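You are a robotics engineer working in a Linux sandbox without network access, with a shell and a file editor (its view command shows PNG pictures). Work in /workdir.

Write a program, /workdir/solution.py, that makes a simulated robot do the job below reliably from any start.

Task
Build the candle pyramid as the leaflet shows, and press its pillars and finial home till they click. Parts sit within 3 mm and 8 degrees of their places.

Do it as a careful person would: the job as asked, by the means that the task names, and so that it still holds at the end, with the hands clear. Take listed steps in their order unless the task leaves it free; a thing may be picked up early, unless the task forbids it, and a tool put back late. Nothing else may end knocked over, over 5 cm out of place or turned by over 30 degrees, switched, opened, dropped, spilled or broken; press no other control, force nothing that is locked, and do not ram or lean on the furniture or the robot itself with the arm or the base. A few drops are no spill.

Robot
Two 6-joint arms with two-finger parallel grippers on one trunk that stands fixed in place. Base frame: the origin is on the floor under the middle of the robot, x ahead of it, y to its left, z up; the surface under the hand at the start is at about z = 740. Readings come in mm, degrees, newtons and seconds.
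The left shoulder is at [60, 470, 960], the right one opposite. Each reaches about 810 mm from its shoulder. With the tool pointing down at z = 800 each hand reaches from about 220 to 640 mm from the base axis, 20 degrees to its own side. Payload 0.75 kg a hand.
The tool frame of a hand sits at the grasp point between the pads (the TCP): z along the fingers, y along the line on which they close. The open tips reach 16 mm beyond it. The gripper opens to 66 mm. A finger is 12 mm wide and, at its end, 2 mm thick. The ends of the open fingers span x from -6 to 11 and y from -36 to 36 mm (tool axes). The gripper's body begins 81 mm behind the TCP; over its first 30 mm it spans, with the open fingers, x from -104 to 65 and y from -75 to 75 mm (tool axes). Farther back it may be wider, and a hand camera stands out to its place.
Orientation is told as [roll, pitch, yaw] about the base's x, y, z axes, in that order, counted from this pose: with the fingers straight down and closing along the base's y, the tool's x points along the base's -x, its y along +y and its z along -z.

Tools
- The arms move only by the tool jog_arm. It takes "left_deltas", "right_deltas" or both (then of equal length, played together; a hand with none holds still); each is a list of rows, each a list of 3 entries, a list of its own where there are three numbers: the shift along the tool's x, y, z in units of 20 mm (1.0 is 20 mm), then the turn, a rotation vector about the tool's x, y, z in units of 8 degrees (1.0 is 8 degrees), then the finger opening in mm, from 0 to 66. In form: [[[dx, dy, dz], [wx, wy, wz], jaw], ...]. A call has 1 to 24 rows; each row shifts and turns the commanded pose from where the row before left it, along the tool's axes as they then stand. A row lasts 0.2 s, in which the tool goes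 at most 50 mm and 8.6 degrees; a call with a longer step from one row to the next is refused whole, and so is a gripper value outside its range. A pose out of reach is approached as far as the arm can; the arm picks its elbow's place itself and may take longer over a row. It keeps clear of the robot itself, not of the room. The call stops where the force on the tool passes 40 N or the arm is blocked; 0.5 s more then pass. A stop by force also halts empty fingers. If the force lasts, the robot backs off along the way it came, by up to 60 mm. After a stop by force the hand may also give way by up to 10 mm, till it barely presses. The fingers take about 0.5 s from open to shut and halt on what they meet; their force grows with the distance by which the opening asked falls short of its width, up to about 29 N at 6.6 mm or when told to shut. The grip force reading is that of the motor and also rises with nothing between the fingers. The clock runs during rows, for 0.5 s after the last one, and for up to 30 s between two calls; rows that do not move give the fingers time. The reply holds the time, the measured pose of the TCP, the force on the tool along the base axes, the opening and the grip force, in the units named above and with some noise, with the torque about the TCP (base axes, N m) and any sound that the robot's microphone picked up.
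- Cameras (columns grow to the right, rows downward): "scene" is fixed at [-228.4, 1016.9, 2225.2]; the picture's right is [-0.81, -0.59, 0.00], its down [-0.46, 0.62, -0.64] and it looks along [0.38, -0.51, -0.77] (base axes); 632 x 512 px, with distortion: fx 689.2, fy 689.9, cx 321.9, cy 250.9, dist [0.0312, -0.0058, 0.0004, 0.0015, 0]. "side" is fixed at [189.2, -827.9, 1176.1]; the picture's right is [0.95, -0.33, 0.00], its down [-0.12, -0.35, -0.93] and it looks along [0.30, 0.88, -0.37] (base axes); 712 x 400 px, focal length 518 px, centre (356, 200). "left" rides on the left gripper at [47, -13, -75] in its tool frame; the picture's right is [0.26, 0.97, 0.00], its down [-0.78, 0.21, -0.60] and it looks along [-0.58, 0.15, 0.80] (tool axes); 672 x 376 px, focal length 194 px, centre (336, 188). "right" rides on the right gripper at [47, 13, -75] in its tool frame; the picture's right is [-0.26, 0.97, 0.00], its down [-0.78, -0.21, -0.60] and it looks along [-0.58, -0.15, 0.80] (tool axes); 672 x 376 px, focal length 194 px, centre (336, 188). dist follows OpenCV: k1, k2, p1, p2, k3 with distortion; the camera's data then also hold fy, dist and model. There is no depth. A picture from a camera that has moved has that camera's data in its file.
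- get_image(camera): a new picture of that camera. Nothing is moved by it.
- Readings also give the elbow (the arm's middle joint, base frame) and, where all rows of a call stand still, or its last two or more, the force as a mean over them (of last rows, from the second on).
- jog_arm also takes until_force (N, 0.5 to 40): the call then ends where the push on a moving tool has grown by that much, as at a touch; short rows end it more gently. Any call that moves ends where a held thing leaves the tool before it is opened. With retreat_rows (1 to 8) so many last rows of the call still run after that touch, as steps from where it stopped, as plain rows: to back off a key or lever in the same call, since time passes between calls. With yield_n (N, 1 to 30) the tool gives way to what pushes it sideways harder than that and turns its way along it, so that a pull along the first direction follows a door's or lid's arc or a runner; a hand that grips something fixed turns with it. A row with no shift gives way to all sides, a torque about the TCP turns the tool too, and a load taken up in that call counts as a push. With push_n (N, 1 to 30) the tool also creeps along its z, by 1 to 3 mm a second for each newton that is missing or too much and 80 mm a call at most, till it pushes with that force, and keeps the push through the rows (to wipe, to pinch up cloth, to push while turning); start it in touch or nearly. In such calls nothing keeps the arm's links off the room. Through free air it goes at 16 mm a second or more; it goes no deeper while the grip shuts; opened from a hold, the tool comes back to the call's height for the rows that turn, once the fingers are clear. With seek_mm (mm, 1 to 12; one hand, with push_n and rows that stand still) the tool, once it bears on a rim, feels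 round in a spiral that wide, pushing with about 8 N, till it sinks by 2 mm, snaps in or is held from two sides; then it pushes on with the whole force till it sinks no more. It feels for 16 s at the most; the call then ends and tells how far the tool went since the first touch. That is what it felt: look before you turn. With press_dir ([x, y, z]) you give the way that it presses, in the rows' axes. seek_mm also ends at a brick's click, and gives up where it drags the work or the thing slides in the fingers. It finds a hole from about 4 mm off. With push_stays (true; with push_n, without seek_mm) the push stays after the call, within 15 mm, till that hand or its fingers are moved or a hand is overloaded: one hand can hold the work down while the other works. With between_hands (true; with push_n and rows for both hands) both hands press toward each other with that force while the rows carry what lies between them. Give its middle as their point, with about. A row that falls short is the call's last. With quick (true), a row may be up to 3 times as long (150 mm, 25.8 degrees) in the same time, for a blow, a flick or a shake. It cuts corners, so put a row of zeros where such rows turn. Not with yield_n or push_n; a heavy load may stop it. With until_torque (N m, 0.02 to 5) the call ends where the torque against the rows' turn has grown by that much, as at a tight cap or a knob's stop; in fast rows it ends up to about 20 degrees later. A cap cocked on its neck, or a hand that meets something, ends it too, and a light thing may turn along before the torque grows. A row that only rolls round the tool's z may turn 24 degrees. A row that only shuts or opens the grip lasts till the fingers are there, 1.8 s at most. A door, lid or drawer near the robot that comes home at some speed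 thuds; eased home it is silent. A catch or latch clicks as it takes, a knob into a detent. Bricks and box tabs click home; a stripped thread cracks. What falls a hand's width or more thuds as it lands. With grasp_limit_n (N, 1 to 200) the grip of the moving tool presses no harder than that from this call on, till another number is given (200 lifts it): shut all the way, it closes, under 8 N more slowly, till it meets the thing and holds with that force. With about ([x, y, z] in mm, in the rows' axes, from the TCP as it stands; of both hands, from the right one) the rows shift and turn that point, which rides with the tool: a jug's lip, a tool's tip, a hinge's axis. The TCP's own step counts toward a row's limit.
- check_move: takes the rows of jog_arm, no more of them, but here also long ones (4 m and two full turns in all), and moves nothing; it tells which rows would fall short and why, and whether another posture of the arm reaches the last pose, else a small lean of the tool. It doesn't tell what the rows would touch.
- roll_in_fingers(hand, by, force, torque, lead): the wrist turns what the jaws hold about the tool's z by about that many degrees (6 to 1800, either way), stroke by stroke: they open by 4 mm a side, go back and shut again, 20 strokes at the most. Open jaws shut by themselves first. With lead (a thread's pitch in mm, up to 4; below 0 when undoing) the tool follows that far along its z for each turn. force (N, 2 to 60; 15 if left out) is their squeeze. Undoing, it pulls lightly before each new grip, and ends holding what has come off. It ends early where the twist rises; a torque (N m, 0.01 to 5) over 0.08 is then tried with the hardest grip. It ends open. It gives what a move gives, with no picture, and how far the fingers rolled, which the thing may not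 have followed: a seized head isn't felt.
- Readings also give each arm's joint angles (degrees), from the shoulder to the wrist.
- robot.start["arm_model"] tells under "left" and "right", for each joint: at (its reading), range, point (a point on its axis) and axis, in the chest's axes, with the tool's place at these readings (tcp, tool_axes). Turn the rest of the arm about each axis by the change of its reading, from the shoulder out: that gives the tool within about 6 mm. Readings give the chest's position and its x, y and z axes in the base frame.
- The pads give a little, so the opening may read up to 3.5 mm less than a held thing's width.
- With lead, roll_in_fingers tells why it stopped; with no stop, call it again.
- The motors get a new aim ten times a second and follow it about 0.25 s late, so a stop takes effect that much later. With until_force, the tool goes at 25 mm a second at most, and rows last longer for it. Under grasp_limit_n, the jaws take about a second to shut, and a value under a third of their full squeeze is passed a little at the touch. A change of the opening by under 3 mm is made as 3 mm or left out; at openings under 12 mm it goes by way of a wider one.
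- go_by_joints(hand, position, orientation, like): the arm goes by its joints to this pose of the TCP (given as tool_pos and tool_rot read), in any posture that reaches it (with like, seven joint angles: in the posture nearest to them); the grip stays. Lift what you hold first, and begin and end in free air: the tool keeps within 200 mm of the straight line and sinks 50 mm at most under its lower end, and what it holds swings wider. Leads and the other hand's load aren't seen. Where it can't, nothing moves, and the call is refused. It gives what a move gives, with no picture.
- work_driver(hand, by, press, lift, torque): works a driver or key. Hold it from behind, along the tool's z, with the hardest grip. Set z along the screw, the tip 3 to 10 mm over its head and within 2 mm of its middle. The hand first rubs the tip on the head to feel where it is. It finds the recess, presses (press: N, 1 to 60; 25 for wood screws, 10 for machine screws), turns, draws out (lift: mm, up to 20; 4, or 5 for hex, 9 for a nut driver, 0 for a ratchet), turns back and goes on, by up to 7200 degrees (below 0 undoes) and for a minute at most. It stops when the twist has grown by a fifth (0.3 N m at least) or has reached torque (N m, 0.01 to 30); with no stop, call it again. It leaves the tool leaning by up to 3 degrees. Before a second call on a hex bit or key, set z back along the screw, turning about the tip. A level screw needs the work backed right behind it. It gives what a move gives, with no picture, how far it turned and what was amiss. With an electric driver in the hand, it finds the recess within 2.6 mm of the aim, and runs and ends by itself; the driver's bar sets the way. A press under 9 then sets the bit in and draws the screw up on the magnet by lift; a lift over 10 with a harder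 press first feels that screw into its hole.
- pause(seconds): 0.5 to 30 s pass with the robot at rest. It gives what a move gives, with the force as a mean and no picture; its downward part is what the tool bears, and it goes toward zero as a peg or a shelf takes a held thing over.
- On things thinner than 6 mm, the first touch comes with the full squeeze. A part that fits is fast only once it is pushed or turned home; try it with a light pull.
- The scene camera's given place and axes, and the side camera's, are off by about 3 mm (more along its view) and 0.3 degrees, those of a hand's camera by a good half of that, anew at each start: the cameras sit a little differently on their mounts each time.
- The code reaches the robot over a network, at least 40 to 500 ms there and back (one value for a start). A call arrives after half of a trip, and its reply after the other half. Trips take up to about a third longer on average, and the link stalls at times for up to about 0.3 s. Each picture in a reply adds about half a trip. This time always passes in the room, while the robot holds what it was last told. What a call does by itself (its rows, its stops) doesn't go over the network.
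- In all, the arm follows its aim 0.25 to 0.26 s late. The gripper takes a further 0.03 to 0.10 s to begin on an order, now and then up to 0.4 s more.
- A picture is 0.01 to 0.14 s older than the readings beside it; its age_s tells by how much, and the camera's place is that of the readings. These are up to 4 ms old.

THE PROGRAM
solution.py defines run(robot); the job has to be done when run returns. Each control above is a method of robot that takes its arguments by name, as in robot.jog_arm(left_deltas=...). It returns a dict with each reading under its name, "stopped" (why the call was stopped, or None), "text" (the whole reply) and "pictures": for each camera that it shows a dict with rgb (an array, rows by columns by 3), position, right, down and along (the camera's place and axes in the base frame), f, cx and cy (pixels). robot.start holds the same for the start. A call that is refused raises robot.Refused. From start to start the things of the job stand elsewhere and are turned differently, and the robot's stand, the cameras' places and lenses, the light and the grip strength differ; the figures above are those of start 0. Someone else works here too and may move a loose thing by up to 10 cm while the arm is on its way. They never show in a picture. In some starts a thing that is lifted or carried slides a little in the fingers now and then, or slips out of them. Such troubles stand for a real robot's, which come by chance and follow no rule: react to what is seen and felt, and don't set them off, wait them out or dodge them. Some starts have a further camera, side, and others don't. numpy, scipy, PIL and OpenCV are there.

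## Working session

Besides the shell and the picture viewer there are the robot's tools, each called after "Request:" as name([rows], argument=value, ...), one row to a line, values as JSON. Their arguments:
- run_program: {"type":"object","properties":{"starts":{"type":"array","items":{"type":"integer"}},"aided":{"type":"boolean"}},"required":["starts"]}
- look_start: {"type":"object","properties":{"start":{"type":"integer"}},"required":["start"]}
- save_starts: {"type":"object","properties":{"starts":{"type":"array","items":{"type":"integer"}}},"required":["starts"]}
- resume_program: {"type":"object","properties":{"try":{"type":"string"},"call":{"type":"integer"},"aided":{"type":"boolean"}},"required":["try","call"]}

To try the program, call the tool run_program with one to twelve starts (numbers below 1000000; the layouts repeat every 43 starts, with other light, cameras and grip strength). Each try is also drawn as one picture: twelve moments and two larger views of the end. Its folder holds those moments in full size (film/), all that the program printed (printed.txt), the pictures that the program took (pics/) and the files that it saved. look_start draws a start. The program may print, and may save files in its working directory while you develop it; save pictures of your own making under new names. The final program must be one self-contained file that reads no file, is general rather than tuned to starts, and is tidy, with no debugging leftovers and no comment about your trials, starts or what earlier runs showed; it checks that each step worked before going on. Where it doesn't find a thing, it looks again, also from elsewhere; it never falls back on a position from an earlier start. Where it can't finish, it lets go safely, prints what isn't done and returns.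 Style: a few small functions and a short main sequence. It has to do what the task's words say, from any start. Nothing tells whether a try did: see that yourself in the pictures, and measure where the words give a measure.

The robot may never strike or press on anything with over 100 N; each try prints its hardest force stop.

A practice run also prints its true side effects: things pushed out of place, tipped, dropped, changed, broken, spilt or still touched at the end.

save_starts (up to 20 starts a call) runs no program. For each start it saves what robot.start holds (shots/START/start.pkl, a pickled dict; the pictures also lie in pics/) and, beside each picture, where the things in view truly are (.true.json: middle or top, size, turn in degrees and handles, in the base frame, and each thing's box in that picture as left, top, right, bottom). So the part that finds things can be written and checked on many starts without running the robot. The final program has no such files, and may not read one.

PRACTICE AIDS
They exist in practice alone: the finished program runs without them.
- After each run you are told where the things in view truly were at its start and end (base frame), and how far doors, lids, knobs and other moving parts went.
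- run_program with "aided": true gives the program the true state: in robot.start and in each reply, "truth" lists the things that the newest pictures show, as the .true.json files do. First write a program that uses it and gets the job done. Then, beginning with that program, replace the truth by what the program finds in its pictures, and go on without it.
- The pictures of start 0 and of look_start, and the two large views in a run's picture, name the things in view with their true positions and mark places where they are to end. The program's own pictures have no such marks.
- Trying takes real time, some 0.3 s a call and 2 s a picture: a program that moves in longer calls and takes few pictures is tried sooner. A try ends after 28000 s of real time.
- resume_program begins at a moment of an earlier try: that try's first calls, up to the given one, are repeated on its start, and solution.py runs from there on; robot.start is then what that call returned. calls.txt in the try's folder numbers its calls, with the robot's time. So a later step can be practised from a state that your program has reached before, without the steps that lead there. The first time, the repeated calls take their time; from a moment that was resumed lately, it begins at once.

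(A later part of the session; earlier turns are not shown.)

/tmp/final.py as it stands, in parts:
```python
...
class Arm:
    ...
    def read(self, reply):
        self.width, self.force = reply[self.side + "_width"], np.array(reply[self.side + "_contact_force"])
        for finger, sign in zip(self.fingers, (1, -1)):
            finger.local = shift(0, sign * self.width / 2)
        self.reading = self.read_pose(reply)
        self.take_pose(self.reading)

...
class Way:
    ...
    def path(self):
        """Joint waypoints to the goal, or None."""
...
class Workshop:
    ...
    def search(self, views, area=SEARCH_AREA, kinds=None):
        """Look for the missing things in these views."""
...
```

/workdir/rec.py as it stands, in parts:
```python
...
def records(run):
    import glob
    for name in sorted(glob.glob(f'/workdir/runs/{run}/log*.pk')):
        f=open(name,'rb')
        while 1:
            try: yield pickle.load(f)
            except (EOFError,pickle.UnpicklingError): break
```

```bash
cd /workdir; sed -n 545,666p runs/024_start442/out.txt | cut -c1-230
```

```text
[547 910 3544] SITS vane [-0.15  0.19  0.31  1.66]
[547 910 3544] STEP vane 6
[547 910 3545] PASS 250 inf None
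[547 910 3545]   turns inf {}
[547 910 3545] PLAN vane None inf
[547 910 3547] PASS 1586 6.71 ('left', 19, array([15. ,  0. ,  9.4]), array([ 0.01,  0.26, -0.96]), 3)
[549 920 3575]   near vane (220, 0.4362106395190272) [  2.65   8.63 -34.53   0.27   0.02   0.11]
[549 920 3575]   twin vane 0.67 0.5 -1.04
[551 923 3583]   near vane (244, 0.4351646383943492) [  1.76   4.72 -15.15   0.31   0.12   0.39]
[552 925 3589]   close [-0.57 -0.91 -0.45 -0.23  0.18 -0.19]
[553 927 3594]   width 17.5 19
[555 928 3605]   held (228, 0.5172689442105496) [ 0.25  0.02  0.56 -0.46  0.35  0.23] 17.5 None
[555 928 3606]   turns inf {}
[555 928 3606]   onward right inf None
[555 928 3606] TROUBLE vane 6 the hands can't meet
[556 932 3616] STEP vane 6
[556 932 3618]   carry 12 [-16.  32. 105.   2.  41.  18.]
[558 935 3631]   held (232, 0.5248035408155263) [ 0.09 -0.03 -0.02 -0.07  0.3  -0.04] 17.5 None
[563 943 3653]    doubted ('finial', 24, 0.18)
[563 943 3653]   left (213, 0.6568014054749325) True
[563 943 3653] STEP vane 6
[563 943 3654] PASS 250 1.14 ('left', 1.6, array([66.  , -4.65,  7.21]), array([ 0.48,  0.45, -0.75]), 3)
[563 943 3654]   turns inf {}
[563 943 3654] PLAN vane None inf
[563 943 3658] PASS 1586 2.94 ('left', 1.6, array([66.  , -4.65,  7.21]), array([ 0.48,  0.45, -0.75]), 3)
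[565 951 3681]   near vane (232, 0.40562204499938975) [ 17.48  17.12 -25.36  -0.43   0.41  -0.37]
[565 951 3681]   twin vane 0.49 0.43 -1.2
[565 951 3682] moved? vane 224.0 0.41 -> 0.5 YES [ 3.01  2.95 -4.83  1.67 -7.13 -1.48]
[567 954 3694]    doubted ('vane', 239, 0.21)
[567 954 3694]   near vane (239, 0.2078421287144688) [ 9.66  9.02 -9.64  0.14 -0.22  0.03]
[567 954 3694] moved? vane 174.0 0.21 -> 0.3  [ 10.42   7.08  -8.41   1.65 -10.01  -5.07]
[568 958 3704]   close [1.07 1.4  0.41 0.01 0.15 0.18]
[569 960 3707]   close [ 0.58  1.59  0.36 -0.05 -0.   -0.25]
[570 961 3713]   width 1.0 1.6
[572 963 3723] moved? vane 216.0 0.4 -> 0.41  [-0.22 -0.14 -1.28  0.31  2.48 -0.5 ]
[572 963 3723]   held (212, 0.4047963242443783) [-0.7   1.07 -1.29 -1.04  3.13  0.03] 1.0 None
[572 963 3724]   turns inf {-30: 5.9, -60: 6.2, 90: 5.1, 120: 6.6, 150: 6.8, 180: 7.1}
[572 963 3724]   rotor 60.0 3.29633434471772
[575 973 3757]   near vane (114, 0.43807491731562664) [ 11.91  11.23 -29.84  -0.19  -0.07   0.28]
[577 976 3770]   near vane (114, 0.3829669294257781) [  2.22   6.2  -15.1   -0.47  -0.16   0.49]
[577 976 3770] moved? base 1244.0 0.42 -> 0.43  [ 0.12  0.09 -0.    0.   -0.    0.  ]
[577 976 3771] moved? vane 109.0 0.38 -> 0.38  [-1.53 -0.35  3.85  2.13 -4.22 -1.  ]
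[578 980 3786]   close [ 4.06  0.67  3.83 -0.04  0.67  0.06]
[579 981 3798]   close [2.21 1.   1.8  0.05 0.36 0.22]
[580 982 3809]   close [ 1.82  1.97  1.24 -0.16  0.46  0.4 ]
[585 991 3889] moved? vane 130.0 0.41 -> 0.43  [-0.76 -0.1  -0.35  1.5  -0.09 -0.03]
[585 991 3890]   turns inf {60: 4.5, 120: 5.3}
[585 991 3890]   rotor 60.0 4.036630128241287
[587 998 3915]   near vane (113, 0.5446631082934799) [  3.97   3.5  -33.13  -0.33  -0.25   0.77]
[589 1000 3925]   near vane (152, 0.45689004846686726) [  1.62   1.61 -13.27   0.05   0.2    0.35]
[590 1003 3938]   close [ 0.63  0.31 -1.91  0.08  0.33  0.29]
[593 1014 4039] >> stopped in row 12 (right hand): the held thing left the tool; the commanded pose is now the measured one stopped in row 12 (right hand): the held thing left the tool; the commanded pose is now the measured one
[593 1014 4039] TROUBLE vane 6 stopped in row 12 (right hand): the held thing left the tool; the commanded pose is now the measured one
[595 1017 4060]   astray [ 0.04  1.09  0.49 -0.16 -0.28  0.46]
[596 1019 4066] STEP vane 6
[596 1019 4066]   turns inf {120: 5.3}
[596 1019 4066]   rotor 60.0 5.464722722075016
[598 1021 4080]    doubted ('hub', 227, 0.02) ('vane', 336, 0.01) ('vane', 92, 0.03) ('vane', 109, 0.0) ('vane', 182, 0.05) ('vane', 232, 0.04) ('pillar', 44, 0.02) ('yoke', 124, 0.01)
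[598 1021 4080]   near vane (109, 0.004831408432244439) [ 14.1    9.01 -33.44  -0.08  -0.     0.21]
[598 1021 4080] moved? base 1255.0 0.02 -> 0.04  [-8.53  1.01 -0.01 -0.   -0.    3.52]
[598 1021 4081] moved? hub 1067.0 0.03 -> 0.05  [  0.1    0.21  -0.     0.54   0.27 -30.23]
[598 1021 4082] moved? vane 106.0 0.0 -> 0.01  [ 0.22 -0.41 -0.13  0.15 -0.09 -0.27]
[598 1021 4082] TROUBLE vane 6 it isn't where it was
[599 1026 4098] STEP vane 6
[599 1026 4098]   turns inf {120: 5.3}
[599 1026 4098]   rotor 60.0 6.602039454778782
[602 1033 4131]    doubted ('base', 267, 0.05) ('hub', 161, 0.03) ('vane', 231, 0.02) ('vane', 117, 0.05) ('vane', 62, 0.01) ('vane', 122, 0.04) ('vane', 264, 0.02) ('candle', 24, 0.0) ('yoke', 160, 0.01)
[602 1033 4131]   near vane (117, 0.04967924952494273) [  2.64   3.29 -35.66  -0.26   0.23   0.41]
[602 1033 4132] moved? base 1298.0 0.03 -> 0.05  [ 5.46  0.71  0.   -0.    0.    0.6 ]
[602 1033 4132] moved? hub 690.0 0.03 -> 0.05  [ -0.48   0.19   0.     0.55  -0.19 -33.47]
[602 1033 4132] moved? vane 101.0 0.05 -> 0.09  [-1.9   3.32  0.66 -0.13  2.15  4.28]
[602 1033 4132] TROUBLE vane 6 it isn't where it was
[606 1044 4171]    doubted ('vane', 90, 0.14) ('vane', 86, 0.15) ('vane', 92, 0.09) ('yoke', 99, 0.05)
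[606 1044 4171] moved? base 1128.0 0.11 -> 0.13  [-10.11  -5.23  -0.01  -0.    -0.     4.35]
[606 1044 4171] moved? hub 467.0 0.13 -> 0.13  [ 0.05 -0.06  0.02 -0.02 -0.3  -3.03]
[606 1044 4171] moved? vane 89.0 0.15 -> 0.2  [-2.83 -2.78  2.01  2.15  1.92  4.43]
[608 1049 4193]    doubted ('hub', 47, 0.17) ('vane', 79, 0.05) ('vane', 91, 0.15) ('vane', 87, 0.03) ('vane', 71, 0.06) ('vane', 66, 0.06) ('pillar', 38, 0.08) ('yoke', 39, 0.04)
[608 1049 4193] moved? base 1027.0 0.08 -> 0.11  [-8.75 -5.51 -0.01 -0.   -0.    4.94]
[608 1049 4194] moved? hub 466.0 0.08 -> 0.12  [ 0.13 -0.16 -0.    0.15  0.15  5.25]
[608 1049 4194] moved? vane 94.0 0.15 -> 0.25  [ 2.69 -0.73  0.54  2.15 -0.15  2.78]
[608 1049 4194] found base [340.  -2. 754.] [-0.02  0.    1.  ]
[608 1049 4194] STEP vane 6
[608 1049 4195]   carry 17 [-36.  49.  79.  54.  50. -37.]
[611 1059 4229] moved? vane 212.0 0.41 -> 0.41  [-0.06  0.02  0.41 -0.36  0.55  0.04]
[611 1059 4229]   held (214, 0.4084465754773747) [-0.03 -0.02  0.15 -0.26  0.22  0.07] 1.0 None
[616 1067 4260] moved? vane 205.0 0.28 -> 0.54  [-3.11 -3.28  1.92 18.08 -1.63  3.47]
[616 1067 4260]   left (173, 0.28204564051041314) True
[616 1067 4260] STEP vane 6
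[616 1067 4260] PASS 250 0.78 ('left', 1.6, array([66.  , -4.65,  7.21]), array([ 0.63,  0.41, -0.66]), 3)
[618 1070 4270]    doubted ('vane', 229, 0.13)
[618 1070 4270]   near vane (229, 0.12600466630300577) [ 22.17  15.27 -24.12   0.08   0.09   0.2 ]
[618 1070 4271]   twin vane 0.59 0.43 -0.81
[618 1070 4271] moved? vane 206.0 0.13 -> 0.4 YES [ 2.22  1.62  0.03  6.83  2.06 -1.39]
[620 1073 4283]   near vane (232, 0.26727582384459214) [  8.45   8.05 -12.71   0.66   0.56   0.29]
[620 1073 4283] moved? vane 219.0 0.27 -> 0.45 YES [0.47 0.18 1.2  2.7  2.49 1.57]
[621 1076 4291]   close [ 1.98 -2.27  2.    0.35  0.29 -0.11]
[622 1078 4297]   close [ 2.03 -2.03  1.51  0.45  0.29 -0.11]
[623 1079 4302]   close [ 1.96 -1.99  1.56  0.45  0.36 -0.17]
[624 1081 4309]   width 1.0 1.6
[626 1082 4319] moved? vane 226.0 0.23 -> 0.28  [ 1.16 -0.24 -2.42  0.59 -1.08 -0.15]
[626 1082 4319]   held (223, 0.22835357502269849) [ 1.92 -0.21 -4.62  0.51  7.25 -0.88] 1.0 None
[626 1082 4319]   onward right 2.29 (5, array([10. ,  0. , 12.5]), array([ 0.17,  0.  , -0.98]), 25.0)
[626 1082 4320]   meeting 1.11 [324. 170. 955.] (array([ -21.,   21.,  115.,  -56.,   89., -104.]), array([-0.67, -0.64, -0.38])) (array([ 77.,  42.,  62., -49.,  36., -58.]), array([ 0.58,  0.58, -0.57]))
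[629 1091 4353]   held (222, 0.5591394825566883) [-0.54  0.38  0.89  0.36 -0.57 -0.07] 1.0 None
[631 1097 4372]   near vane (134, 0.5305695351723143) [ 23.83  22.91 -19.06   0.35   1.59  -2.53]
[633 1100 4385]   near vane (128, 0.4927694357818972) [  8.52  10.12 -10.99   0.14   0.58   0.49]
[634 1103 4394]   close [-1.91  0.9  -1.44  0.   -0.17  0.27]
[635 1104 4401]   close [-0.62  0.43 -1.22 -0.29 -0.11  0.2 ]
[636 1106 4408]   width 4.0 5
[639 1109 4425]   given (217, 0.6712733504957784)
[640 1109 4430]   held (67, 0.6410464921341769) [-0.25  0.36 -0.16  0.12 -0.42 -0.64] 4.0 None
[640 1109 4430]   carry 0 [ 58.  41.  51.   9.  83. -67.]
[643 1120 4470]    doubted ('hub', 187, 0.08) ('vane', 60, 0.07) ('vane', 254, 0.06) ('vane', 304, 0.02) ('vane', 34, 0.05) ('vane', 201, 0.04)
[643 1120 4470]   held (68, 0.44733311673603265) [-0.11 -0.14  0.07 -0.07 -0.19  0.08] 4.0 (187, 0.0846208480826599)
[643 1120 4471] moved? base 1178.0 0.08 -> 0.37 YES [-1.28  2.   -0.   -0.01 -0.   13.96]
[643 1120 4471] moved? vane 45.0 0.17 -> 0.39  [ 0.38  0.7  -0.1  -3.25  0.63 -0.58]
[643 1120 4472] moved? hub 1090.0 0.39 -> 0.39  [ -0.11  -0.05  -0.13  -1.83   1.02 119.67]
[643 1120 4472] moved? hub 1051.0 0.39 -> 0.4  [-0.09 -0.37 -0.04 -1.02  0.24  0.09]
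[644 1125 4495]   at [0. 0. 8.] [ 1.89  0.45 10.47  1.09 -0.54 -0.14] [ 0.4 -1.6  9.6]
[644 1125 4495] TROUBLE vane 6 something is in the way
[648 1134 4539]    doubted ('vane', 76, 0.07) ('pillar', 37, 0.12) ('yoke', 29, 0.14)
[648 1134 4539] moved? base 1055.0 0.36 -> 0.38  [ 0.08 -0.77 -0.   -0.01 -0.01  1.77]
```

```bash
cd /workdir; cat rec.py; cat > /tmp/t80.py <<'E'
import sys;sys.path.insert(0,'/workdir')
from rec import records
import numpy as np
np.set_printoptions(precision=1,suppress=True,linewidth=200)
run,a,b=sys.argv[1],int(sys.argv[2]),int(sys.argv[3])
for r in records(run):
    n=r.get('n',0)
    if n>b: break
    if n>=a and r['name']=='jog_arm':
        side=[k for k in r['args'] if 'deltas' in k][0].split('_')[0];p=r['reply']
        print(n,side,len(r['args'][side+'_deltas']),'t',p['t'],'pos',np.array(p[side+'_tool_pos']),'rot',np.array(p[side+'_tool_rot']),'F',np.array(p[side+'_contact_force']),'M',p[side+'_moment'],'w',p[side+'_width'],p['stopped'],[l for l in p['text'].split('\n') if 'heard' in l])
E
python3 /tmp/t80.py 024_start442 574 600
```

```text
import pickle,time,os,sys
class Rec:
    """records every call to log.pk"""
    def __init__(s,robot):
        s.robot=robot;s.start=robot.start;s.Refused=robot.Refused;s.part=0;s.f=open('log00.pk','wb');s.n=0;s.t=robot.start.get('t',0);s.t0=time.time();s.put(dict(name='start',reply=dict(robot.start)))
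        s.out=open('out.txt','w')
    def put(s,x):
        if s.f.tell()>15e6: s.f.close();s.part+=1;s.f=open('log%02d.pk'%s.part,'wb')
        pickle.dump(x,s.f);s.f.flush()
    def pr(s,*a): print('[%d %.0f %.0f]'%(s.n,s.t,time.time()-s.t0),*a,file=s.out,flush=True)
    def note(s,**k): s.put(dict(name='note',n=s.n,**k))
    def __getattr__(s,name):
        def call(**k):
            try: r=getattr(s.robot,name)(**k)
            except s.Refused as e:
                s.pr('REFUSED',name,e);s.put(dict(name=name,args=k,refused=str(e)));raise
            s.n+=1;s.t=r.get('t',s.t);s.put(dict(name=name,args=k,reply=dict(r),n=s.n))
            x=[l for l in r['text'].split('\n') if not l.startswith(('left_','right_','chest','t:','left joints','right joints','stops so far'))]
            if name!='get_image' and (x or r['stopped']): s.pr('>>',r['stopped'],*x)
            return r
        return call
def records(run):
    import glob
    for name in sorted(glob.glob(f'/workdir/runs/{run}/log*.pk')):
        f=open(name,'rb')
        while 1:
            try: yield pickle.load(f)
            except (EOFError,pickle.UnpicklingError): break
574 right 15 t 973.0 pos [373.3  47.3 967.9] rot [  2.2 -28.3  44.3] F [-2.2 -4.5 -1.5] M [0.02, 0.06, -0.04] w 14.9 None []
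576 right 2 t 976.0 pos [383.   52.4 952.8] rot [  2.2 -28.3  44.2] F [-2.5 -4.6  0.2] M [-0.12, 0.02, -0.01] w 14.9 None []
578 right 3 t 979.7 pos [387.2  59.6 943.6] rot [  1.7 -28.9  45. ] F [-1.6 -5.1  2.2] M [-0.13, 0.13, 0.0] w 14.9 None []
579 right 2 t 981.0 pos [386.9  59.  940.9] rot [  1.7 -28.6  45.2] F [2.8 3.6 8.1] M [-0.27, 0.0, 0.02] w 14.9 None []
580 right 2 t 982.3 pos [387.5  58.3 940.2] rot [  1.4 -28.7  45.4] F [0.6 1.2 9. ] M [-0.12, -0.1, 0.08] w 14.9 None []
581 right 2 t 983.8 pos [388.3  57.3 940.3] rot [  1.4 -28.6  45.1] F [3.3 1.9 8.1] M [-0.23, 0.08, 0.0] w 9.9 None []
582 right 11 t 986.9 pos [363.6  64.9 937. ] rot [  1.3 -28.1 105.4] F [-4.1 -3.8  0.5] M [0.0, -0.12, -0.06] w 9.9 None []
583 right 2 t 989.2 pos [363.4  65.  936.9] rot [  1.4 -28.  105.4] F [0.5 1.4 1.8] M [-0.1, 0.0, 0.05] w 14.9 None []
584 right 4 t 991.0 pos [368.6  48.1 967.8] rot [  1.5 -28.  105.2] F [ 0.4  1.  -1.9] M [0.16, -0.03, -0.02] w 14.9 None []
586 right 17 t 997.9 pos [335.9  21.2 970.4] rot [   0.6    8.8 -148.8] F [3.8 8.5 0.8] M [-0.1, 0.07, -0.02] w 14.9 None []
588 right 3 t 1000.3 pos [338.   23.1 950.9] rot [   1.1    8.8 -148.1] F [1.  0.2 1.9] M [-0.07, 0.09, -0.02] w 14.9 None []
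590 right 3 t 1003.4 pos [340.4  24.6 935.5] rot [   1.     8.5 -147.5] F [-1.1 -0.1  0.7] M [-0.11, 0.02, -0.02] w 14.9 None []
591 right 2 t 1005.0 pos [340.3  25.7 934. ] rot [   0.7    8.7 -147.5] F [0.8 2.7 5.6] M [-0.11, 0.03, -0.01] w 9.9 None []
592 right 24 t 1010.7 pos [355.5  12.6 942.8] rot [-6.5 -7.5 91.8] F [4.4 4.8 1.5] M [-0.1, 0.04, 0.13] w 9.6 None []
593 right 24 t 1014.3 pos [364.1   5.7 943.3] rot [ 6.8 -6.7  3.9] F [3.1 2.5 1.6] M [-0.1, 0.05, 0.03] w 8.6 stopped in row 12 (right hand): the held thing left the tool; the commanded pose is now the measured one []
594 right 2 t 1015.6 pos [364.3   5.6 943.2] rot [ 6.8 -6.7  3.9] F [1.8 2.4 0.6] M [-0.13, 0.01, 0.03] w 14.9 None []
595 right 4 t 1017.3 pos [360.8   0.8 991. ] rot [ 7.9 -7.4  4.1] F [ 0.7  0.5 -2. ] M [0.07, -0.05, 0.04] w 14.9 None []
596 left 3 t 1018.7 pos [ 300.1  503.9 1013.3] rot [  2.2 -10.4 -19.5] F [ 1.3  0.8 -2. ] M [-0.02, -0.14, 0.0] w 1.0 None []
597 right 6 t 1021.2 pos [374.3  45.  972.2] rot [  2.2 -28.   30.8] F [3.3 7.2 0.7] M [-0.1, 0.1, -0.04] w 14.9 None []
599 left 3 t 1025.7 pos [ 299.   504.1 1037.8] rot [  2.2 -10.3 -19.2] F [ 0.8 -0.4 -2.2] M [-0.01, -0.12, -0.01] w 1.0 None []
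600 right 24 t 1031.9 pos [ 338.2   22.2 1002.9] rot [   0.1    9.5 -151.9] F [-3.5 -4.8 -1.1] M [0.08, -0.07, -0.02] w 14.9 None []
```

```bash
cd /workdir; python3 /tmp/sh.py 024 "[(442,577),(442,585),(442,589),(442,598)]" "(1.4,(0,376,80,600),2)"
```

```text
(no output)
```

View /workdir/v/a.png

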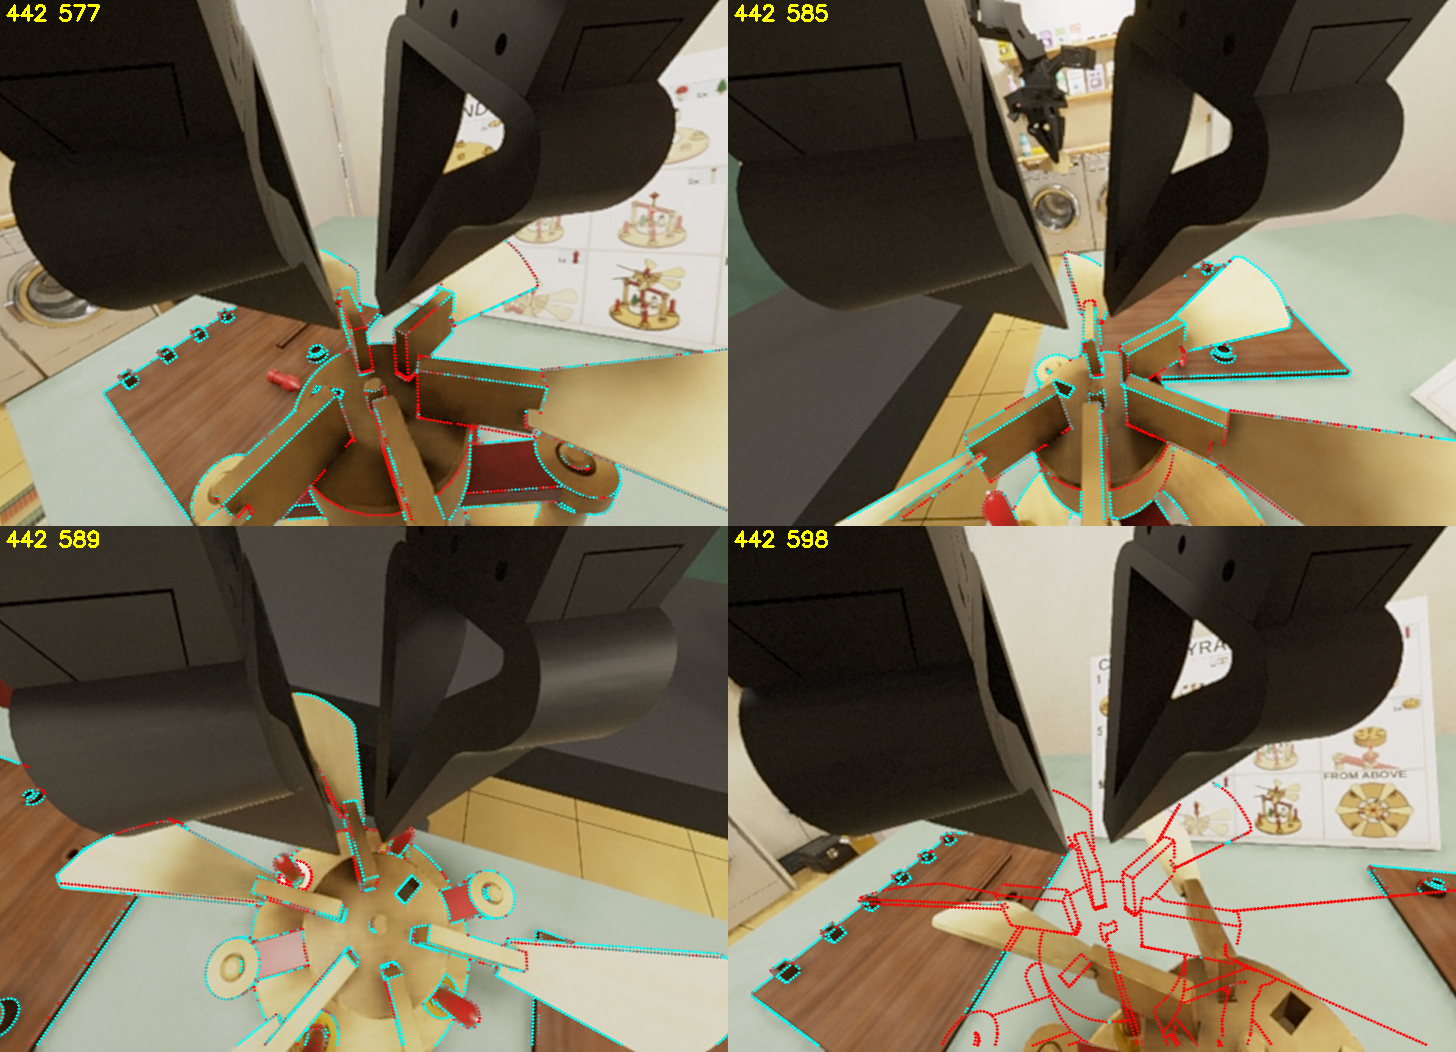

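```bash
cd /workdir; for f in runs/0{1[5-9],2[0-4]}_start*/out.txt; do grep -H "found base" $f | awk -F'[][ ]' '$2>40' | sed 's/runs.//; s/.out.txt//' | cut -c1-110; done; echo; for f in runs/0{1[8-9],2[0-4]}_start*/out.txt; do grep -H "left the tool" $f | grep -v TROUBLE | sed 's/runs.//; s/.out.txt//' | cut -c1-90; done; sed -n '/^class Sweep/,$p' src/p6_fit.py; grep -n "PERIODS" src/*.py
```

```text
015_start295:[53 88 341] found base [424. -46. 755.] [0.01 0.01 1.  ]
019_start405:[52 108 490] found base [455. -64. 756.] [0. 0. 1.]
019_start410:[711 1151 5734] found base [343.  43. 755.] [ 0.01 -0.01  1.  ]
020_start431:[479 715 4016] found base [426. -71. 756.] [0.   0.01 1.  ]
020_start431:[499 767 4405] found base [407. -52. 754.] [0.01 0.01 1.  ]
024_start442:[608 1049 4194] found base [340.  -2. 754.] [-0.02  0.    1.  ]

019_start389:[45 89 344] >> stopped in row 4 (right hand): the held thing left the tool; t
019_start389:[683 1148 5441] >> stopped in row 4 (left hand): the held thing left the tool
019_start398:[642 934 4735] >> stopped in row 2 (left hand): the held thing left the tool;
019_start401:[703 1145 5606] >> stopped in row 5 (left hand): the held thing left the tool
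019_start409:[247 395 1648] >> stopped in row 11 (right hand): the held thing left the too
019_start422:[647 982 4831] >> stopped in row 2 (left hand): the held thing left the tool;
019_start428:[536 913 4578] >> stopped in row 3 (left hand): the held thing left the tool;
020_start432:[612 838 4427] >> stopped in row 1 (left hand): the held thing left the tool;
020_start433:[721 1056 5832] >> stopped in row 2 (left hand): the held thing left the tool
020_start436:[715 1127 5509] >> stopped in row 1 (right hand): the held thing left the too
020_start436:[723 1138 5564] >> stopped in row 1 (right hand): the held thing left the too
020_start438:[563 738 4099] >> stopped in row 3 (right hand): the held thing left the tool
020_start439:[685 1158 5845] >> stopped in row 2 (left hand): the held thing left the tool
020_start439:[705 1191 6056] >> stopped in row 2 (left hand): the held thing left the tool
021_start439:[11 1167 174] >> stopped in row 1 (left hand): the held thing left the tool; 
021_start439:lib.Trouble: stopped in row 1 (left hand): the held thing left the tool; the 
024_start442:[593 1014 4039] >> stopped in row 12 (right hand): the held thing left the to
024_start448:[616 998 3790] >> stopped in row 4 (left hand): the held thing left the tool;
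024_start451:[632 892 3419] >> stopped in row 3 (left hand): the held thing left the tool;
024_start451:[645 910 3521] >> stopped in row 4 (left hand): the held thing left the tool;
class Sweep:
    """For a grid of points over the table: how clearly the views show each colour there, unexplained."""

    def __init__(self, views, bodies, area=SEARCH_AREA, levels=9):
        self.xy = np.moveaxis(np.mgrid[area[0]:area[1]:CELL, area[2]:area[3]:CELL], 0, -1)
        self.size = self.xy.shape[:2]
        self.allowed = np.ones(self.size, bool)
        self.floor = floor_heights(bodies, self.xy.reshape(-1, 2))
        ground = np.c_[self.xy.reshape(-1, 2), self.floor].astype(np.float32)
        self.news, weights = np.zeros((levels, len(ground), BLACK + 1), np.float32), np.full((levels, len(ground)), 0.3)
        for view in views:
            fit, painted = COLOUR_FIT[view.code.ravel()], view.paint(bodies).reshape(-1, 1)
            expected = np.maximum(np.take_along_axis(fit, painted, 1), (painted == WOOD) * fit[:, BLADE:BLADE + 1])
            news, free = fit - expected, (view.paint(view.hand).ravel() == TABLE) & (painted[:, 0] <= WOOD)
            news[:, TABLE] = expected[:, 0]
            for level in range(levels):
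                points = apply(inverse(view.T), ground + UP * LEVEL * (level + 0.5))
                uv = view.pixels(points)
                seen = np.flatnonzero(view.inside(uv) & (points[:, 2] > 20))
                pixel = np.round(uv[seen]).astype(int) @ [1, view.size[0]]
                weight = free[pixel] * np.minimum(300 ** 2 / (points[seen] ** 2).sum(1), 1.5)
                self.news[level, seen] += news[pixel] * weight[:, None].astype(np.float32)
                weights[level, seen] += weight
        self.news /= weights[..., None]

    def erase(self, body):
        """Take the evidence around a body as explained."""
        cells = np.round((apply(body.T, body.shape.skin(CELL)[0])[:, :2] - self.xy[0, 0]) / CELL).astype(int)
        taken = np.zeros(self.size, np.uint8)
        taken[tuple(np.clip(cells, 0, np.array(self.size) - 1).T)] = 1
        self.news[:, cv2.dilate(taken, np.ones((3, 3))).ravel() > 0, TABLE + 1:] = 0

    def locate(self, lost, views, others):
        """A lost thing as the views bear it out, or None. Each round tries the next likeliest spots."""
        kind, shape, tried = lost.kind, lost.shape, []
        for count in (4, 8, 6, 6, 6, 6, 6):
            guesses = [T for T in self.guesses(kind, count) if not any(alike(kind, T, other) for other in tried)]
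            tried += guesses
            body, score = best_fit(kind, guesses + [lost.T] * (count == 4), views, others)
            if score > 0.3 and kind in TWINS:
                body, score = better_twin(body, score, views, others)
            if score > (0.3 if kind in SUPPORTS else GOOD_FIT):
                self.erase(body)
                return body
            for T in tried if count > 4 else ():
                self.allowed &= np.linalg.norm(self.xy - apply(T, shape.middle)[:2], axis=-1) > 12 + shape.radius / 4
        return None

    def table_outline(self):
        """The convex outline of the area in which the views show the table and the known bodies."""
        known = cv2.blur(self.news[0, :, TABLE].reshape(self.size), (5, 5)) > 0.55
        _, labels, stats, _ = cv2.connectedComponentsWithStats(known.astype(np.uint8))
        return cv2.convexHull(self.xy[labels == 1 + stats[1:, cv2.CC_STAT_AREA].argmax()].astype(np.float32))[:, 0]

    def guesses(self, kind, count):
        """The best few resting poses of a thing, with its middle over an allowed cell."""
        shape = SHAPES[kind]
        points, colours = shape.skin(shape.radius / 9)
        used, colours = np.unique(colours, return_inverse=True)
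        news = self.news[..., used].reshape(len(self.news), *self.size, -1)
        width = int(min(np.median(np.ptp(shape.vertices, axis=0)), 60) / CELL) | 1
        around = np.array([cv2.blur(np.maximum(level, 0), (2 * width + 1,) * 2) for level in news])
        news = news - 0.6 * around.reshape(news.shape)
        news[:, [0, -1]] = news[:, :, [0, -1]] = 0
        news = news.reshape(len(news), -1, len(used))
        window = (int(shape.radius / CELL) | 1,) * 2
        main = cv2.blur(news[..., np.bincount(colours).argmax()].max(0).reshape(self.size), window) * self.allowed
        cells = np.argsort((0.6 * cv2.dilate(main, np.ones(window)) - main - 10 * self.allowed).ravel())[:1500]
        found = []
        for T in resting_poses(kind):
            at = apply(T, points)
            pick = np.flatnonzero(at[:, 2] < LEVEL * len(news))
            pick = pick[::len(pick) // 90 + 1]
            spots = np.stack(np.divmod(cells, self.size[1]), -1)[:, None] + np.round(at[pick, :2] / CELL).astype(int)
            index = np.clip(spots, 0, np.array(self.size) - 1) @ [self.size[1], 1]
            score = news[(at[pick, 2] / LEVEL).astype(int), index, colours[pick]].mean(1)
            found += [(score[k], cells[k], T) for k in np.argsort(-score)[:count * 4]]
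        best = []
        for _, cell, T in sorted(found, key=lambda guess: -guess[0])[:300]:
            T = shift(*self.xy.reshape(-1, 2)[cell], self.floor[cell]) @ T
            if len(best) < count and not any(alike(kind, T, other) for other in best):
                best.append(T)
        return best


def depth_inside(outline, xy):
    """How far points lie inside a convex outline."""
    inward = unit(np.roll(outline, -1, 0) - outline)[:, ::-1] * [-1, 1]
    return (xy @ inward.T - (inward * outline).sum(1)).min(-1)


def alike(kind, A, B):
    """Whether two poses of a thing are so close that a fit would bring them together."""
    shape = SHAPES[kind]
    apart = np.linalg.norm(apply(A, shape.middle) - apply(B, shape.middle))
    axes = (0, 2) if kind == "vane" else (2,)
    return apart < 8 + shape.radius / 4 and all(angle_between(A[:3, k], B[:3, k]) < 28 for k in axes)


def best_views(views, point, count):
    """The views that show a point best."""
    def worth(view):
        around = view.project(point + 12 * np.vstack([np.eye(3), -np.eye(3)]))
        free = view.inside(around, 4) & (view.cast(around, view.hand)[1] < 0)
        return free.mean() / np.linalg.norm(point - view.T[:3, 3]) * (apply(inverse(view.T), point)[2] > 0)
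    ranked = sorted(((worth(view), k) for k, view in enumerate(views)), reverse=True)
    return [views[k] for value, k in ranked[:count] if value > 0.3 * ranked[0][0]]


def colour_share(body, views, others, rival=None):
    """The share of a body's visible surface (outside a rival) that has its colour, which no other body accounts for."""
    points = apply(body.T, body.shape.skin(body.shape.radius / (25 if rival else 10))[0])
    if rival:
        points = points[rival.shape.gaps(apply(inverse(rival.T), points)) > 2.5]
    total, count = 0.0, 5
    for view in views:
        uv = view.project(points)
        uv = uv[view.inside(uv)]
        _, owner, colour, _ = view.cast(uv, [body] + others + view.hand)
        uv, colour = uv[owner == 0], colour[owner == 0]
        total += (view.agreement(uv, colour) - 0.7 * view.agreement(uv, view.cast(uv, others)[2])).sum()
        count += len(uv)
    return total / count


def best_yaw(body, views):
    """The turn about its own axis at which a body's cups, sockets or slots show best."""
    points, colours = body.shape.skin(2.5)
    detail = colours != np.bincount(colours).argmax()

    def shown(yaw):
        at = apply(body.T @ turn("z", yaw), points[detail])
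        return sum(view.agreement(view.project(at), colours[detail]).sum() for view in views)
    return max(range(-PERIODS[body.kind] // 2, PERIODS[body.kind] // 2, 3), key=shown)


def best_fit(kind, guesses, views, others):
    """Fit each guessed pose to the views; returns the best body and its score."""
    best = (None, -1.0)
    for T in guesses:
        body = Body(kind, T)
        chosen = best_views(views, body.middle, 4)
        score = fit_alone(body, chosen, others)
        if kind in PERIODS:
            body.local = body.local @ turn("z", best_yaw(body, chosen))
            score = fit_alone(body, chosen, others)
        score = math.sqrt(score * max(colour_share(body, chosen, others), 0))
        if kind not in SQUARED and apply(body.T, body.shape.vertices)[:, 2].min() < TABLE_Z - 8:
            score = 0.0
        best = max(best, (body, score), key=lambda fit: fit[1])
    return best


def better_twin(body, score, views, others, margin=0.0):
    """A fitted body and its score, or the same the other way round where the views favour that."""
    twin, twin_score = best_fit(body.kind, [body.T @ TWINS[body.kind]], views, others)
    chosen = best_views(views, body.middle, 4)
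    gain = twin_score - score + colour_share(twin, chosen, others, body) - colour_share(body, chosen, others, twin)
    log("  twin", body.kind, round(score, 2), round(twin_score, 2), round(gain, 2))  #dev
    return (twin, twin_score) if gain > margin else (body, score)
src/p6_fit.py:111:PERIODS = {"base": 180, "turntable": 120, "hub": 60}
src/p6_fit.py:274:    return max(range(-PERIODS[body.kind] // 2, PERIODS[body.kind] // 2, 3), key=shown)
src/p6_fit.py:284:        if kind in PERIODS:
src/p8_shop.py:169:        family, period = self.family(body), PERIODS[body.kind]
```

```bash
cd /workdir; W=150 /tmp/lf 019 410 695 712 "rotor\|TROUBLE\|STEP\|found\|>>"; echo; W=150 /tmp/lf 020 431 462 500 "rotor\|TROUBLE\|STEP\|found\|>>"; echo; sed -n '/ 024_start448/p' /dev/null; W=210 /tmp/lg 024 448 578 622 zzzz
```

```text
704 TROUBLE vane 5 the hub isn't where it was
711 found base [343. 43. 755.] [0.01 -0.01 1.]
711 STEP vane 5

462 STEP vane 4
473 TROUBLE vane 4 the hub isn't where it was
479 found base [426. -71. 756.] [0. 0.01 1.]
479 STEP vane 4
479 rotor 60.0 1.808433914052875
490 >> None right hand out of reach, approached as far as the arm can: row 1 (row 1: joint 6 at its end (1 is at the shoulder); short by 5.0 mm and 1.
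490 TROUBLE vane 4 out of reach
491 STEP vane 4
491 rotor -60.0 1.7484105306452
494 TROUBLE vane 4 it isn't where it was
499 found base [407. -52. 754.] [0.01 0.01 1.]
499 STEP vane 4

578 at [0. -0. -17.5] [0.2 -0.29 2.98 -0.11 -0.06 0.1] [4.2 -6.7 3.4]
581 left (134, 0.48) True
581 SITS vane [-0.02 -0.15 0.7 1.78]
581 STEP vane 6
581 PASS 250 inf None
581 turns 14.2 {}
581 PLAN vane left 14.18 [10. 0. 12.5] [0.31 -0. -0.95] [-20. 49. 80. 53. 26. -155.]
581 PASS 1586 6.61 ('left', 29, array([9.5, 0.8, 13.8]), array([0.21, -0.17, -0.96]), 1.5)
584 near vane (156, 0.43) [11.13 -8.34 -32.41 -0.2 -0.23 0.19]
584 twin vane 0.68 0.64 0.02
586 near vane (173, 0.40) [5.5 -5.58 -12.99 -0.14 -0.47 -0.47]
586 moved? vane 187.0 0.41 -> 0.5 YES [-0.56 1.42 1.08 -1.4 0.07 -1.83]
587 close [-0.77 -2.29 0.75 0.4 0.17 0.35]
588 close [0.12 -2.39 0.57 0.39 0.37 0.31]
589 close [-0.48 -1.16 0.58 0.16 -0.09 0.09]
590 width 0.0 29
590 TROUBLE vane 6 the grip missed
598 twin vane 0.82 0.72 -0.99
598 found vane [675. 342. 754.] [0.12 -0.94 0.31]
598 STEP vane 6
598 PASS 250 inf None
598 turns inf {}
598 PLAN vane None inf
598 PASS 1586 8.64 ('left', 10, array([0. , -1.5, -9.]), array([0.45, 0.12, -0.89]), 3)
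600 near vane (230, 0.64) [17.48 2.26 -27.52 0.31 0.69 -0.15]
600 twin vane 0.75 0.62 -1.26
602 near vane (254, 0.49) [9.33 2.58 -12.71 0.14 0.09 0.33]
603 close [0.38 2.59 4.32 -0.09 -0.18 -0.61]
604 close [2.11 3.56 3.5 -0.15 0.51 -0.49]
605 close [2.32 3.49 3.26 -0.1 0.65 -0.1]
606 width 8.6 10
608 doubted ('vane', 307, 0.09)
608 moved? vane 348.0 0.09 -> 0.11 [4.01 0.19 -4.21 1.17 10.13 -3.86]
608 moved? vane 348.0 0.09 -> 0.11 [4.01 0.19 -4.21 1.17 10.13 -3.86]
608 moved? vane 345.0 0.09 -> 0.27 [4.09 0.56 -6.1 2.93 15.44 -3.85]
608 moved? vane 349.0 0.09 -> 0.05 [6.08 0.28 -3.18 0.35 -0.02 -1.21]
608 moved? vane 337.0 0.09 -> 0.12 [6.96 0.25 -2.38 0.17 43.93 -1.41]
608 moved? vane 265.0 0.09 -> 0.12 [-7.06 0.04 4.2 -2.25 -52.89 -1.86]
608 moved? vane 289.0 0.09 -> 0.38 YES [3.51 3.3 -3.4 13.24 14.04 2.98]
608 held (289, 0.37) [1.59 3.12 5.98 13.24 14.04 2.98] 8.6 None
608 turns inf {}
608 onward right 0.03 (1.6, array([66. , -4.65, 7.21]), array([-0.21, 0.76, 0.62]), 25.0)
608 meeting 1.48 [266. 276. 966.] (array([-18., 3., 116., -38., 95., 127.]), array([-0.61, -0.44, -0.65])) (array([73., 52., 43., -19., 33., -36.]), array([0.41, 0.71, -0.57]))
610 held (289, 0.50) [0.04 0.02 -0.07 -0.04 -0.07 -0.07] 8.6 None
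612 near vane (169, 0.24) [19.33 26.34 -12.35 -1.75 1.61 0.16]
612 moved? vane 158.0 0.25 -> 0.42 YES [1.75 -1.17 0.68 -5.92 15.7 2.85]
614 doubted ('vane', 173, 0.18)
614 near vane (173, 0.17) [8.18 14.62 0.98 0.98 -0.17 -0.08]
614 moved? vane 187.0 0.18 -> 0.3 [0.3 3.11 0.74 -1.74 8.59 -0.7]
614 TROUBLE vane 6 it isn't where it was
616 >> stopped in row 4 (left hand): the held thing left the tool; the commanded pose is now the measured one heard: thud, thud stopped in row 4 (left hand): the held thing left the tool; the commanded pose is 
617 STEP vane 6
617 turns inf {}
617 onward right 0.27 (1.6, array([66. , -4.65, 7.21]), array([-0.21, 0.76, 0.62]), 25.0)
617 meeting 1.5 [251. -212. 916.] (array([-82., 52., 49., 43., 37., -4.]), array([0.5 , -0.64, -0.58])) (array([14., 0., 141., 90., 66., 100.]), array([0. , 0.94, -0.34]))
619 astray [2.07 -0.06 -0.87 -1.68 0.92 1.33]
620 astray [-0.45 -1.61 0.53 0.04 -0.42 -0.32]
621 doubted ('vane', 314, 0.06)
621 TROUBLE vane 6 it slipped out of the fingers
```

```bash
cd /workdir; cat > /tmp/t81.py <<'E'
import glob,re,numpy as np
rows=[];meet=[]
for f in sorted(glob.glob('/workdir/runs/0[12]*_start*/out.txt')):
    run=f.split('/')[3]
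    if int(run[:3])<17: continue
    L=open(f).read().split('\n');step=''
    for i,l in enumerate(L):
        if 'STEP' in l: step=l.split('STEP')[1]
        if 'meeting' in l and '[' in l.split('meeting')[1]:
            m=re.search(r'meeting (\S+) \[([^\]]*)\]',l);meet.append([float(m[1])]+[float(x) for x in m[2].split()])
        if ' held (' in l:
            m=re.search(r'held \((\d+), ([\d.]+)\) \[([^\]]*)\] (\S+)',l)
            if not m: continue
            d=np.array([float(x) for x in m[3].split()])
            if max(abs(d[3]),abs(d[5]))>7 and 'vane' in step:
                nxt=next((x for x in L[i:i+60] if 'TROUBLE' in x or 'STEP' in x),'')
                w=next((x for x in L[i::-1] if 'width' in x),'')
                print(run,l.split(']')[0],step,d.round(0),round(float(m[2]),2),'|',w.split(']')[1],'|',nxt[:90])
M=np.array(meet);print(len(M));print(np.percentile(M,[5,25,50,75,95],axis=0).round(1))
print(M[-45:].round())
E
python3 /tmp/t81.py
```

```text
017_start278 [316 512 2381  vane 2 [  6.   2.   4. -19. -10.   6.] 0.33 |    width 4.2 5 | [321 523 2431] TROUBLE vane 2 it doesn't go in
017_start4 [112 189 907  vane 1 [ -1.   1.   2. -19.  -5.   3.] 0.37 |    width 5.2 5 | [112 189 907] TROUBLE vane 1 its place has moved
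017_start6 [67 118 542  vane 1 [  1.   0.   4. -20.  -5.   2.] 0.34 |    width 3.8 5 | [83 143 684] TROUBLE vane 1 its place has moved
017_start6 [76 134 629  vane 1 [ 5.  0. -2. 14.  9. -2.] 0.39 |    width 3.8 5 | [83 143 684] TROUBLE vane 1 its place has moved
017_start6 [83 143 684  vane 1 [ -5.  -0.  10. -20. -12.   0.] 0.39 |    width 3.8 5 | [83 143 684] TROUBLE vane 1 its place has moved
017_start6 [106 179 863  vane 1 [ -4.   0.   9. -20. -10.  -0.] 0.36 |    width 3.8 5 | [106 179 863] TROUBLE vane 1 its place has moved
017_start6 [194 317 1555  vane 1 [  0.   0.   6. -22.  -6.   3.] 0.33 |    width 4.2 5 | [224 359 1752] TROUBLE vane 1 it doesn't go in
018_start330 [394 660 2578  vane 6 [ -0.  -1.   0. -17.  -0.  -1.] 0.38 |    width 18.1 19 | [406 677 2661] TROUBLE vane 6 it slipped out of the fingers
024_start448 [608 974 3712  vane 6 [ 2.  3.  6. 13. 14.  3.] 0.38 |    width 8.6 10 | [614 994 3776] TROUBLE vane 6 it isn't where it was
126
[[ 5.000e-01  2.660e+02 -2.145e+02  9.160e+02]
 [ 8.000e-01  2.870e+02 -1.148e+02  9.380e+02]
 [ 1.100e+00  3.090e+02  1.240e+02  9.450e+02]
 [ 1.400e+00  3.238e+02  1.980e+02  9.478e+02]
 [ 2.000e+00  4.608e+02  2.228e+02  9.580e+02]]
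[[   1.  323. -166.  948.]
 [   1.  323.  164.  961.]
 [   1.  293. -213.  940.]
 [   1.  322. -169.  947.]
 [   1.  322.  221.  954.]
 [   1.  331. -114.  920.]
 [   1.  287.  215.  938.]
 [   1.  306. -143.  955.]
 [   1.  324.  170.  955.]
 [   1.  254.  263.  940.]
 [   2.  279.  214.  946.]
 [   1.  291. -141.  958.]
 [   1.  273.  206.  916.]
 [   2.  279.  159.  946.]
 [   1.  470.  121.  953.]
 [   1.  290. -264.  927.]
 [   1.  320.  160.  946.]
 [   1.  302.  198.  915.]
 [   0.  302.  218.  945.]
 [   1.  323.  165.  949.]
 [   1.  274.  222.  949.]
 [   1.  305. -228.  940.]
 [   1.  288.  184.  947.]
 [   2.  319.  223.  947.]
 [   2.  320.  163.  947.]
 [   2.  321.  102.  953.]
 [   1.  266.  276.  966.]
 [   2.  251. -212.  916.]
 [   1.  302.  198.  915.]
 [   0.  302.  218.  945.]
 [   1.  315.  111.  940.]
 [   1.  302.  198.  915.]
 [   0.  381.  219.  945.]
 [   1.  313.  114.  938.]
 [   1.  274.  222.  949.]
 [   1.  305. -228.  940.]
 [   1.  288.  184.  947.]
 [   1.  293.  288.  937.]
 [   1.  367.  217.  938.]
 [   1.  315.  162.  945.]
 [   1.  324. -162.  957.]
 [   1.  293.  227.  932.]
 [   2.  281.  166.  942.]
 [   1.  273.  206.  916.]
 [   2.  279.  159.  946.]]
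```

```bash
cd /workdir; W=200 /tmp/lg 024 453 88 200 zzzz | grep -v "doubted" | cut -c1-190 | head -120
```

```text
88 at [0. 0. 8.] [-0.7 -0.45 -0.06 -0.04 0.08 0.01] [-0.2 1.4 0.9]
89 held (100, 0.66) [0.03 -0.01 0.15 0.19 0.63 0.47] 18.5 (436, 0.65)
90 at [0. 0. 4.] [-0.35 -0.34 -1.25 -0.13 0.08 0.04] [0.3 0.9 1.]
91 held (99, 0.66) [-0.02 -0.02 0.03 0.46 0.12 0.82] 18.5 (426, 0.63)
92 at [0. 0. 3.6] [-0.88 0.57 -0.46 -0.05 0.22 -0.25] [2.7 6.5 -1.8]
93 at [0. 0. 3.2] [-0.52 0.45 0.44 -0.11 0.04 0.05] [1. 6.4 -1.2]
94 at [0. 0. -4.] [-0.27 0.73 0.08 0.03 -0. 0.26] [0.1 1.6 1.9]
95 at [0. 0. -11.5] [0.29 1.23 1.6 0.34 -0.14 0.03] [0.2 1.3 3.5]
98 left (75, 0.66) True
98 SITS fir [-0.1 -0.1 -0.42 1.1]
98 STEP toadstool 1
98 PLAN toadstool right 4.1 [0. 0. 22.] [-0.83 0.24 -0.5] [24. 31. 114. -34. 46. -7.]
100 near toadstool (94, 0.48) [4.89 -16.16 -31.79 0.05 -0.32 0.25]
102 near toadstool (110, 0.45) [1.19 -7.54 -15.37 -0.2 0.13 0.21]
103 close [1.11 0.01 1.79 -0.09 0.01 -0.02]
104 width 23.1 16
104 TROUBLE toadstool 1 the grip missed
108 STEP toadstool 1
108 PLAN toadstool right 3.15 [0. 0. 22.] [-0.84 -0.21 -0.5] [14. 38. 98. -9. 66. -48.]
110 near toadstool (98, 0.35) [-8.61 -5.52 -30.01 0.85 0.08 -0.03]
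110 moved? toadstool 97.0 0.35 -> 0.41 [-0.61 0.47 -1.79 1.99 -0.16 -0.43]
112 near toadstool (110, 0.31) [-7.86 -2.95 -13.39 0.24 0.13 -0.07]
112 moved? toadstool 107.0 0.32 -> 0.38 [-0.78 0.41 -2.28 2.01 2.59 0.1]
113 close [1.03 1.57 2.15 -0.28 -0.03 0.06]
114 close [0.91 1.13 2.19 -0.49 0.26 0.12]
115 width 23.4 16
115 TROUBLE toadstool 1 the grip missed
121 STEP toadstool 1
121 PLAN toadstool right 10.29 [0. 0. 22.] [-0.87 0.02 -0.5] [18. 34. 107. -19. 53. -31.]
121 handier toadstool [14, 17, 20, 24] 0.8 24
123 near toadstool (86, 0.31) [-4.66 11.78 -33.92 -0.29 0.16 -0.04]
123 moved? toadstool 86.0 0.31 -> 0.39 [0.38 -0.25 -1.01 0.37 0.08 0.48]
125 near toadstool (96, 0.39) [-0.52 4.97 -15.23 -0.47 -0.46 -0.1]
125 moved? toadstool 95.0 0.39 -> 0.41 [0.46 -0.08 -0.62 0.52 -0.2 0.13]
126 close [0.94 -0.08 -0.35 -0.04 0.08 -0.27]
127 width 23.4 24
129 held (83, 0.44) [0.08 0.28 0.47 -0.03 1.12 -0.96] 23.4 None
129 carry 10 [29. 35. 99. -5. 57. -11.]
131 held (85, 0.61) [-0.04 -0.04 -0.15 0.26 -0.4 -0.03] 23.4 None
137 left (87, 0.68) True
137 STEP toadstool 1
137 PLAN toadstool right 2.77 [0. 0. 22.] [-0.53 -0. -0.85] [17. 30. 138. 135. 37. 34.]
140 near toadstool (85, 0.60) [11.57 19.09 -23.19 -0.63 1.12 0.11]
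142 near toadstool (98, 0.55) [8.12 9.41 -10.66 -0.26 0.19 0.02]
143 close [-2.41 -1.53 -0.62 -0. -0.36 0.67]
144 close [-2.57 -0.38 -1.16 0.14 -0.39 0.29]
145 close [-1.52 -0.74 0.2 0.13 -0.22 0.47]
146 width 21.3 16
146 TROUBLE toadstool 1 the grip missed
154 found toadstool [419. -280. 760.] [0.98 -0.03 0.19]
154 STEP toadstool 1
154 PLAN toadstool right 5.4 [0. -0. 22.] [-0.51 0.15 -0.85] [18. 30. 140. 143. 39. 30.]
157 near toadstool (87, 0.63) [19.41 19.31 -21. -0.26 0.74 0.52]
159 near toadstool (101, 0.58) [7.55 7.4 -11.17 -0.7 0.13 0.38]
160 close [-2.27 1.16 0.16 0.03 -0.22 0.3]
161 close [-2.77 0.35 -0.53 0.1 -0.63 0.08]
162 close [-3.09 -0.41 -0.42 0.3 -0.71 -0.12]
163 width 21.3 16
163 TROUBLE toadstool 1 the grip missed
167 STEP toadstool 1
167 PLAN toadstool right 6.56 [-0. -0. 22.] [-0.63 -0.14 -0.77] [32. 26. 138. -167. 24. -27.]
170 near toadstool (90, 0.61) [23. 9.3 -25.68 -0.08 0.05 -0.03]
172 near toadstool (100, 0.57) [10.44 3.36 -11.77 -0.08 0.3 0.03]
173 close [-3.12 -0.14 0.73 0.23 -0.55 -0.13]
174 close [-3.76 -0.52 -0.07 0.13 -0.84 -0.22]
175 close [-3.66 -0.54 -0.05 0.29 -0.69 -0.67]
176 width 21.7 16
176 TROUBLE toadstool 1 the grip missed
181 STEP toadstool 1
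181 PLAN toadstool right 7.88 [0. -0. 34.] [-0.51 0.16 -0.85] [17. 29. 141. 142. 39. 30.]
181 handier toadstool [15, 19, 23, 24] 0.2 24
183 near toadstool (87, 0.35) [-7.47 -1.82 -32.75 -0.01 0.45 0.38]
183 moved? toadstool 87.0 0.35 -> 0.71 YES [-1.42 1.13 0.74 0.87 1.83 -0.32]
185 near toadstool (97, 0.71) [-5.91 -1.19 -15.17 0.01 0.61 -0.]
186 close [-0.56 1.31 -1.1 -0.09 0.04 -0.1]
187 close [-0.78 1. -1.36 -0.11 -0.06 -0.01]
188 width 23.1 24
190 held (84, 0.67) [0.04 -0.03 0.08 -0.04 0.08 0.1] 23.1 None
190 carry 0 [19. 32. 107. -6. 52. -21.]
192 held (84, 0.49) [-0.1 -0.02 0.22 -0.07 0.3 0.05] 23.1 None
198 moved? toadstool 84.0 0.41 -> 0.45 [0.43 0.51 -1.41 0.4 -0.5 0.35]
198 left (85, 0.40) True
198 STEP toadstool 1
198 PLAN toadstool right 1.54 [0. 0. 34.] [-0.51 0.14 -0.85] [-4. 30. 138. 105. 41. 39.]
```

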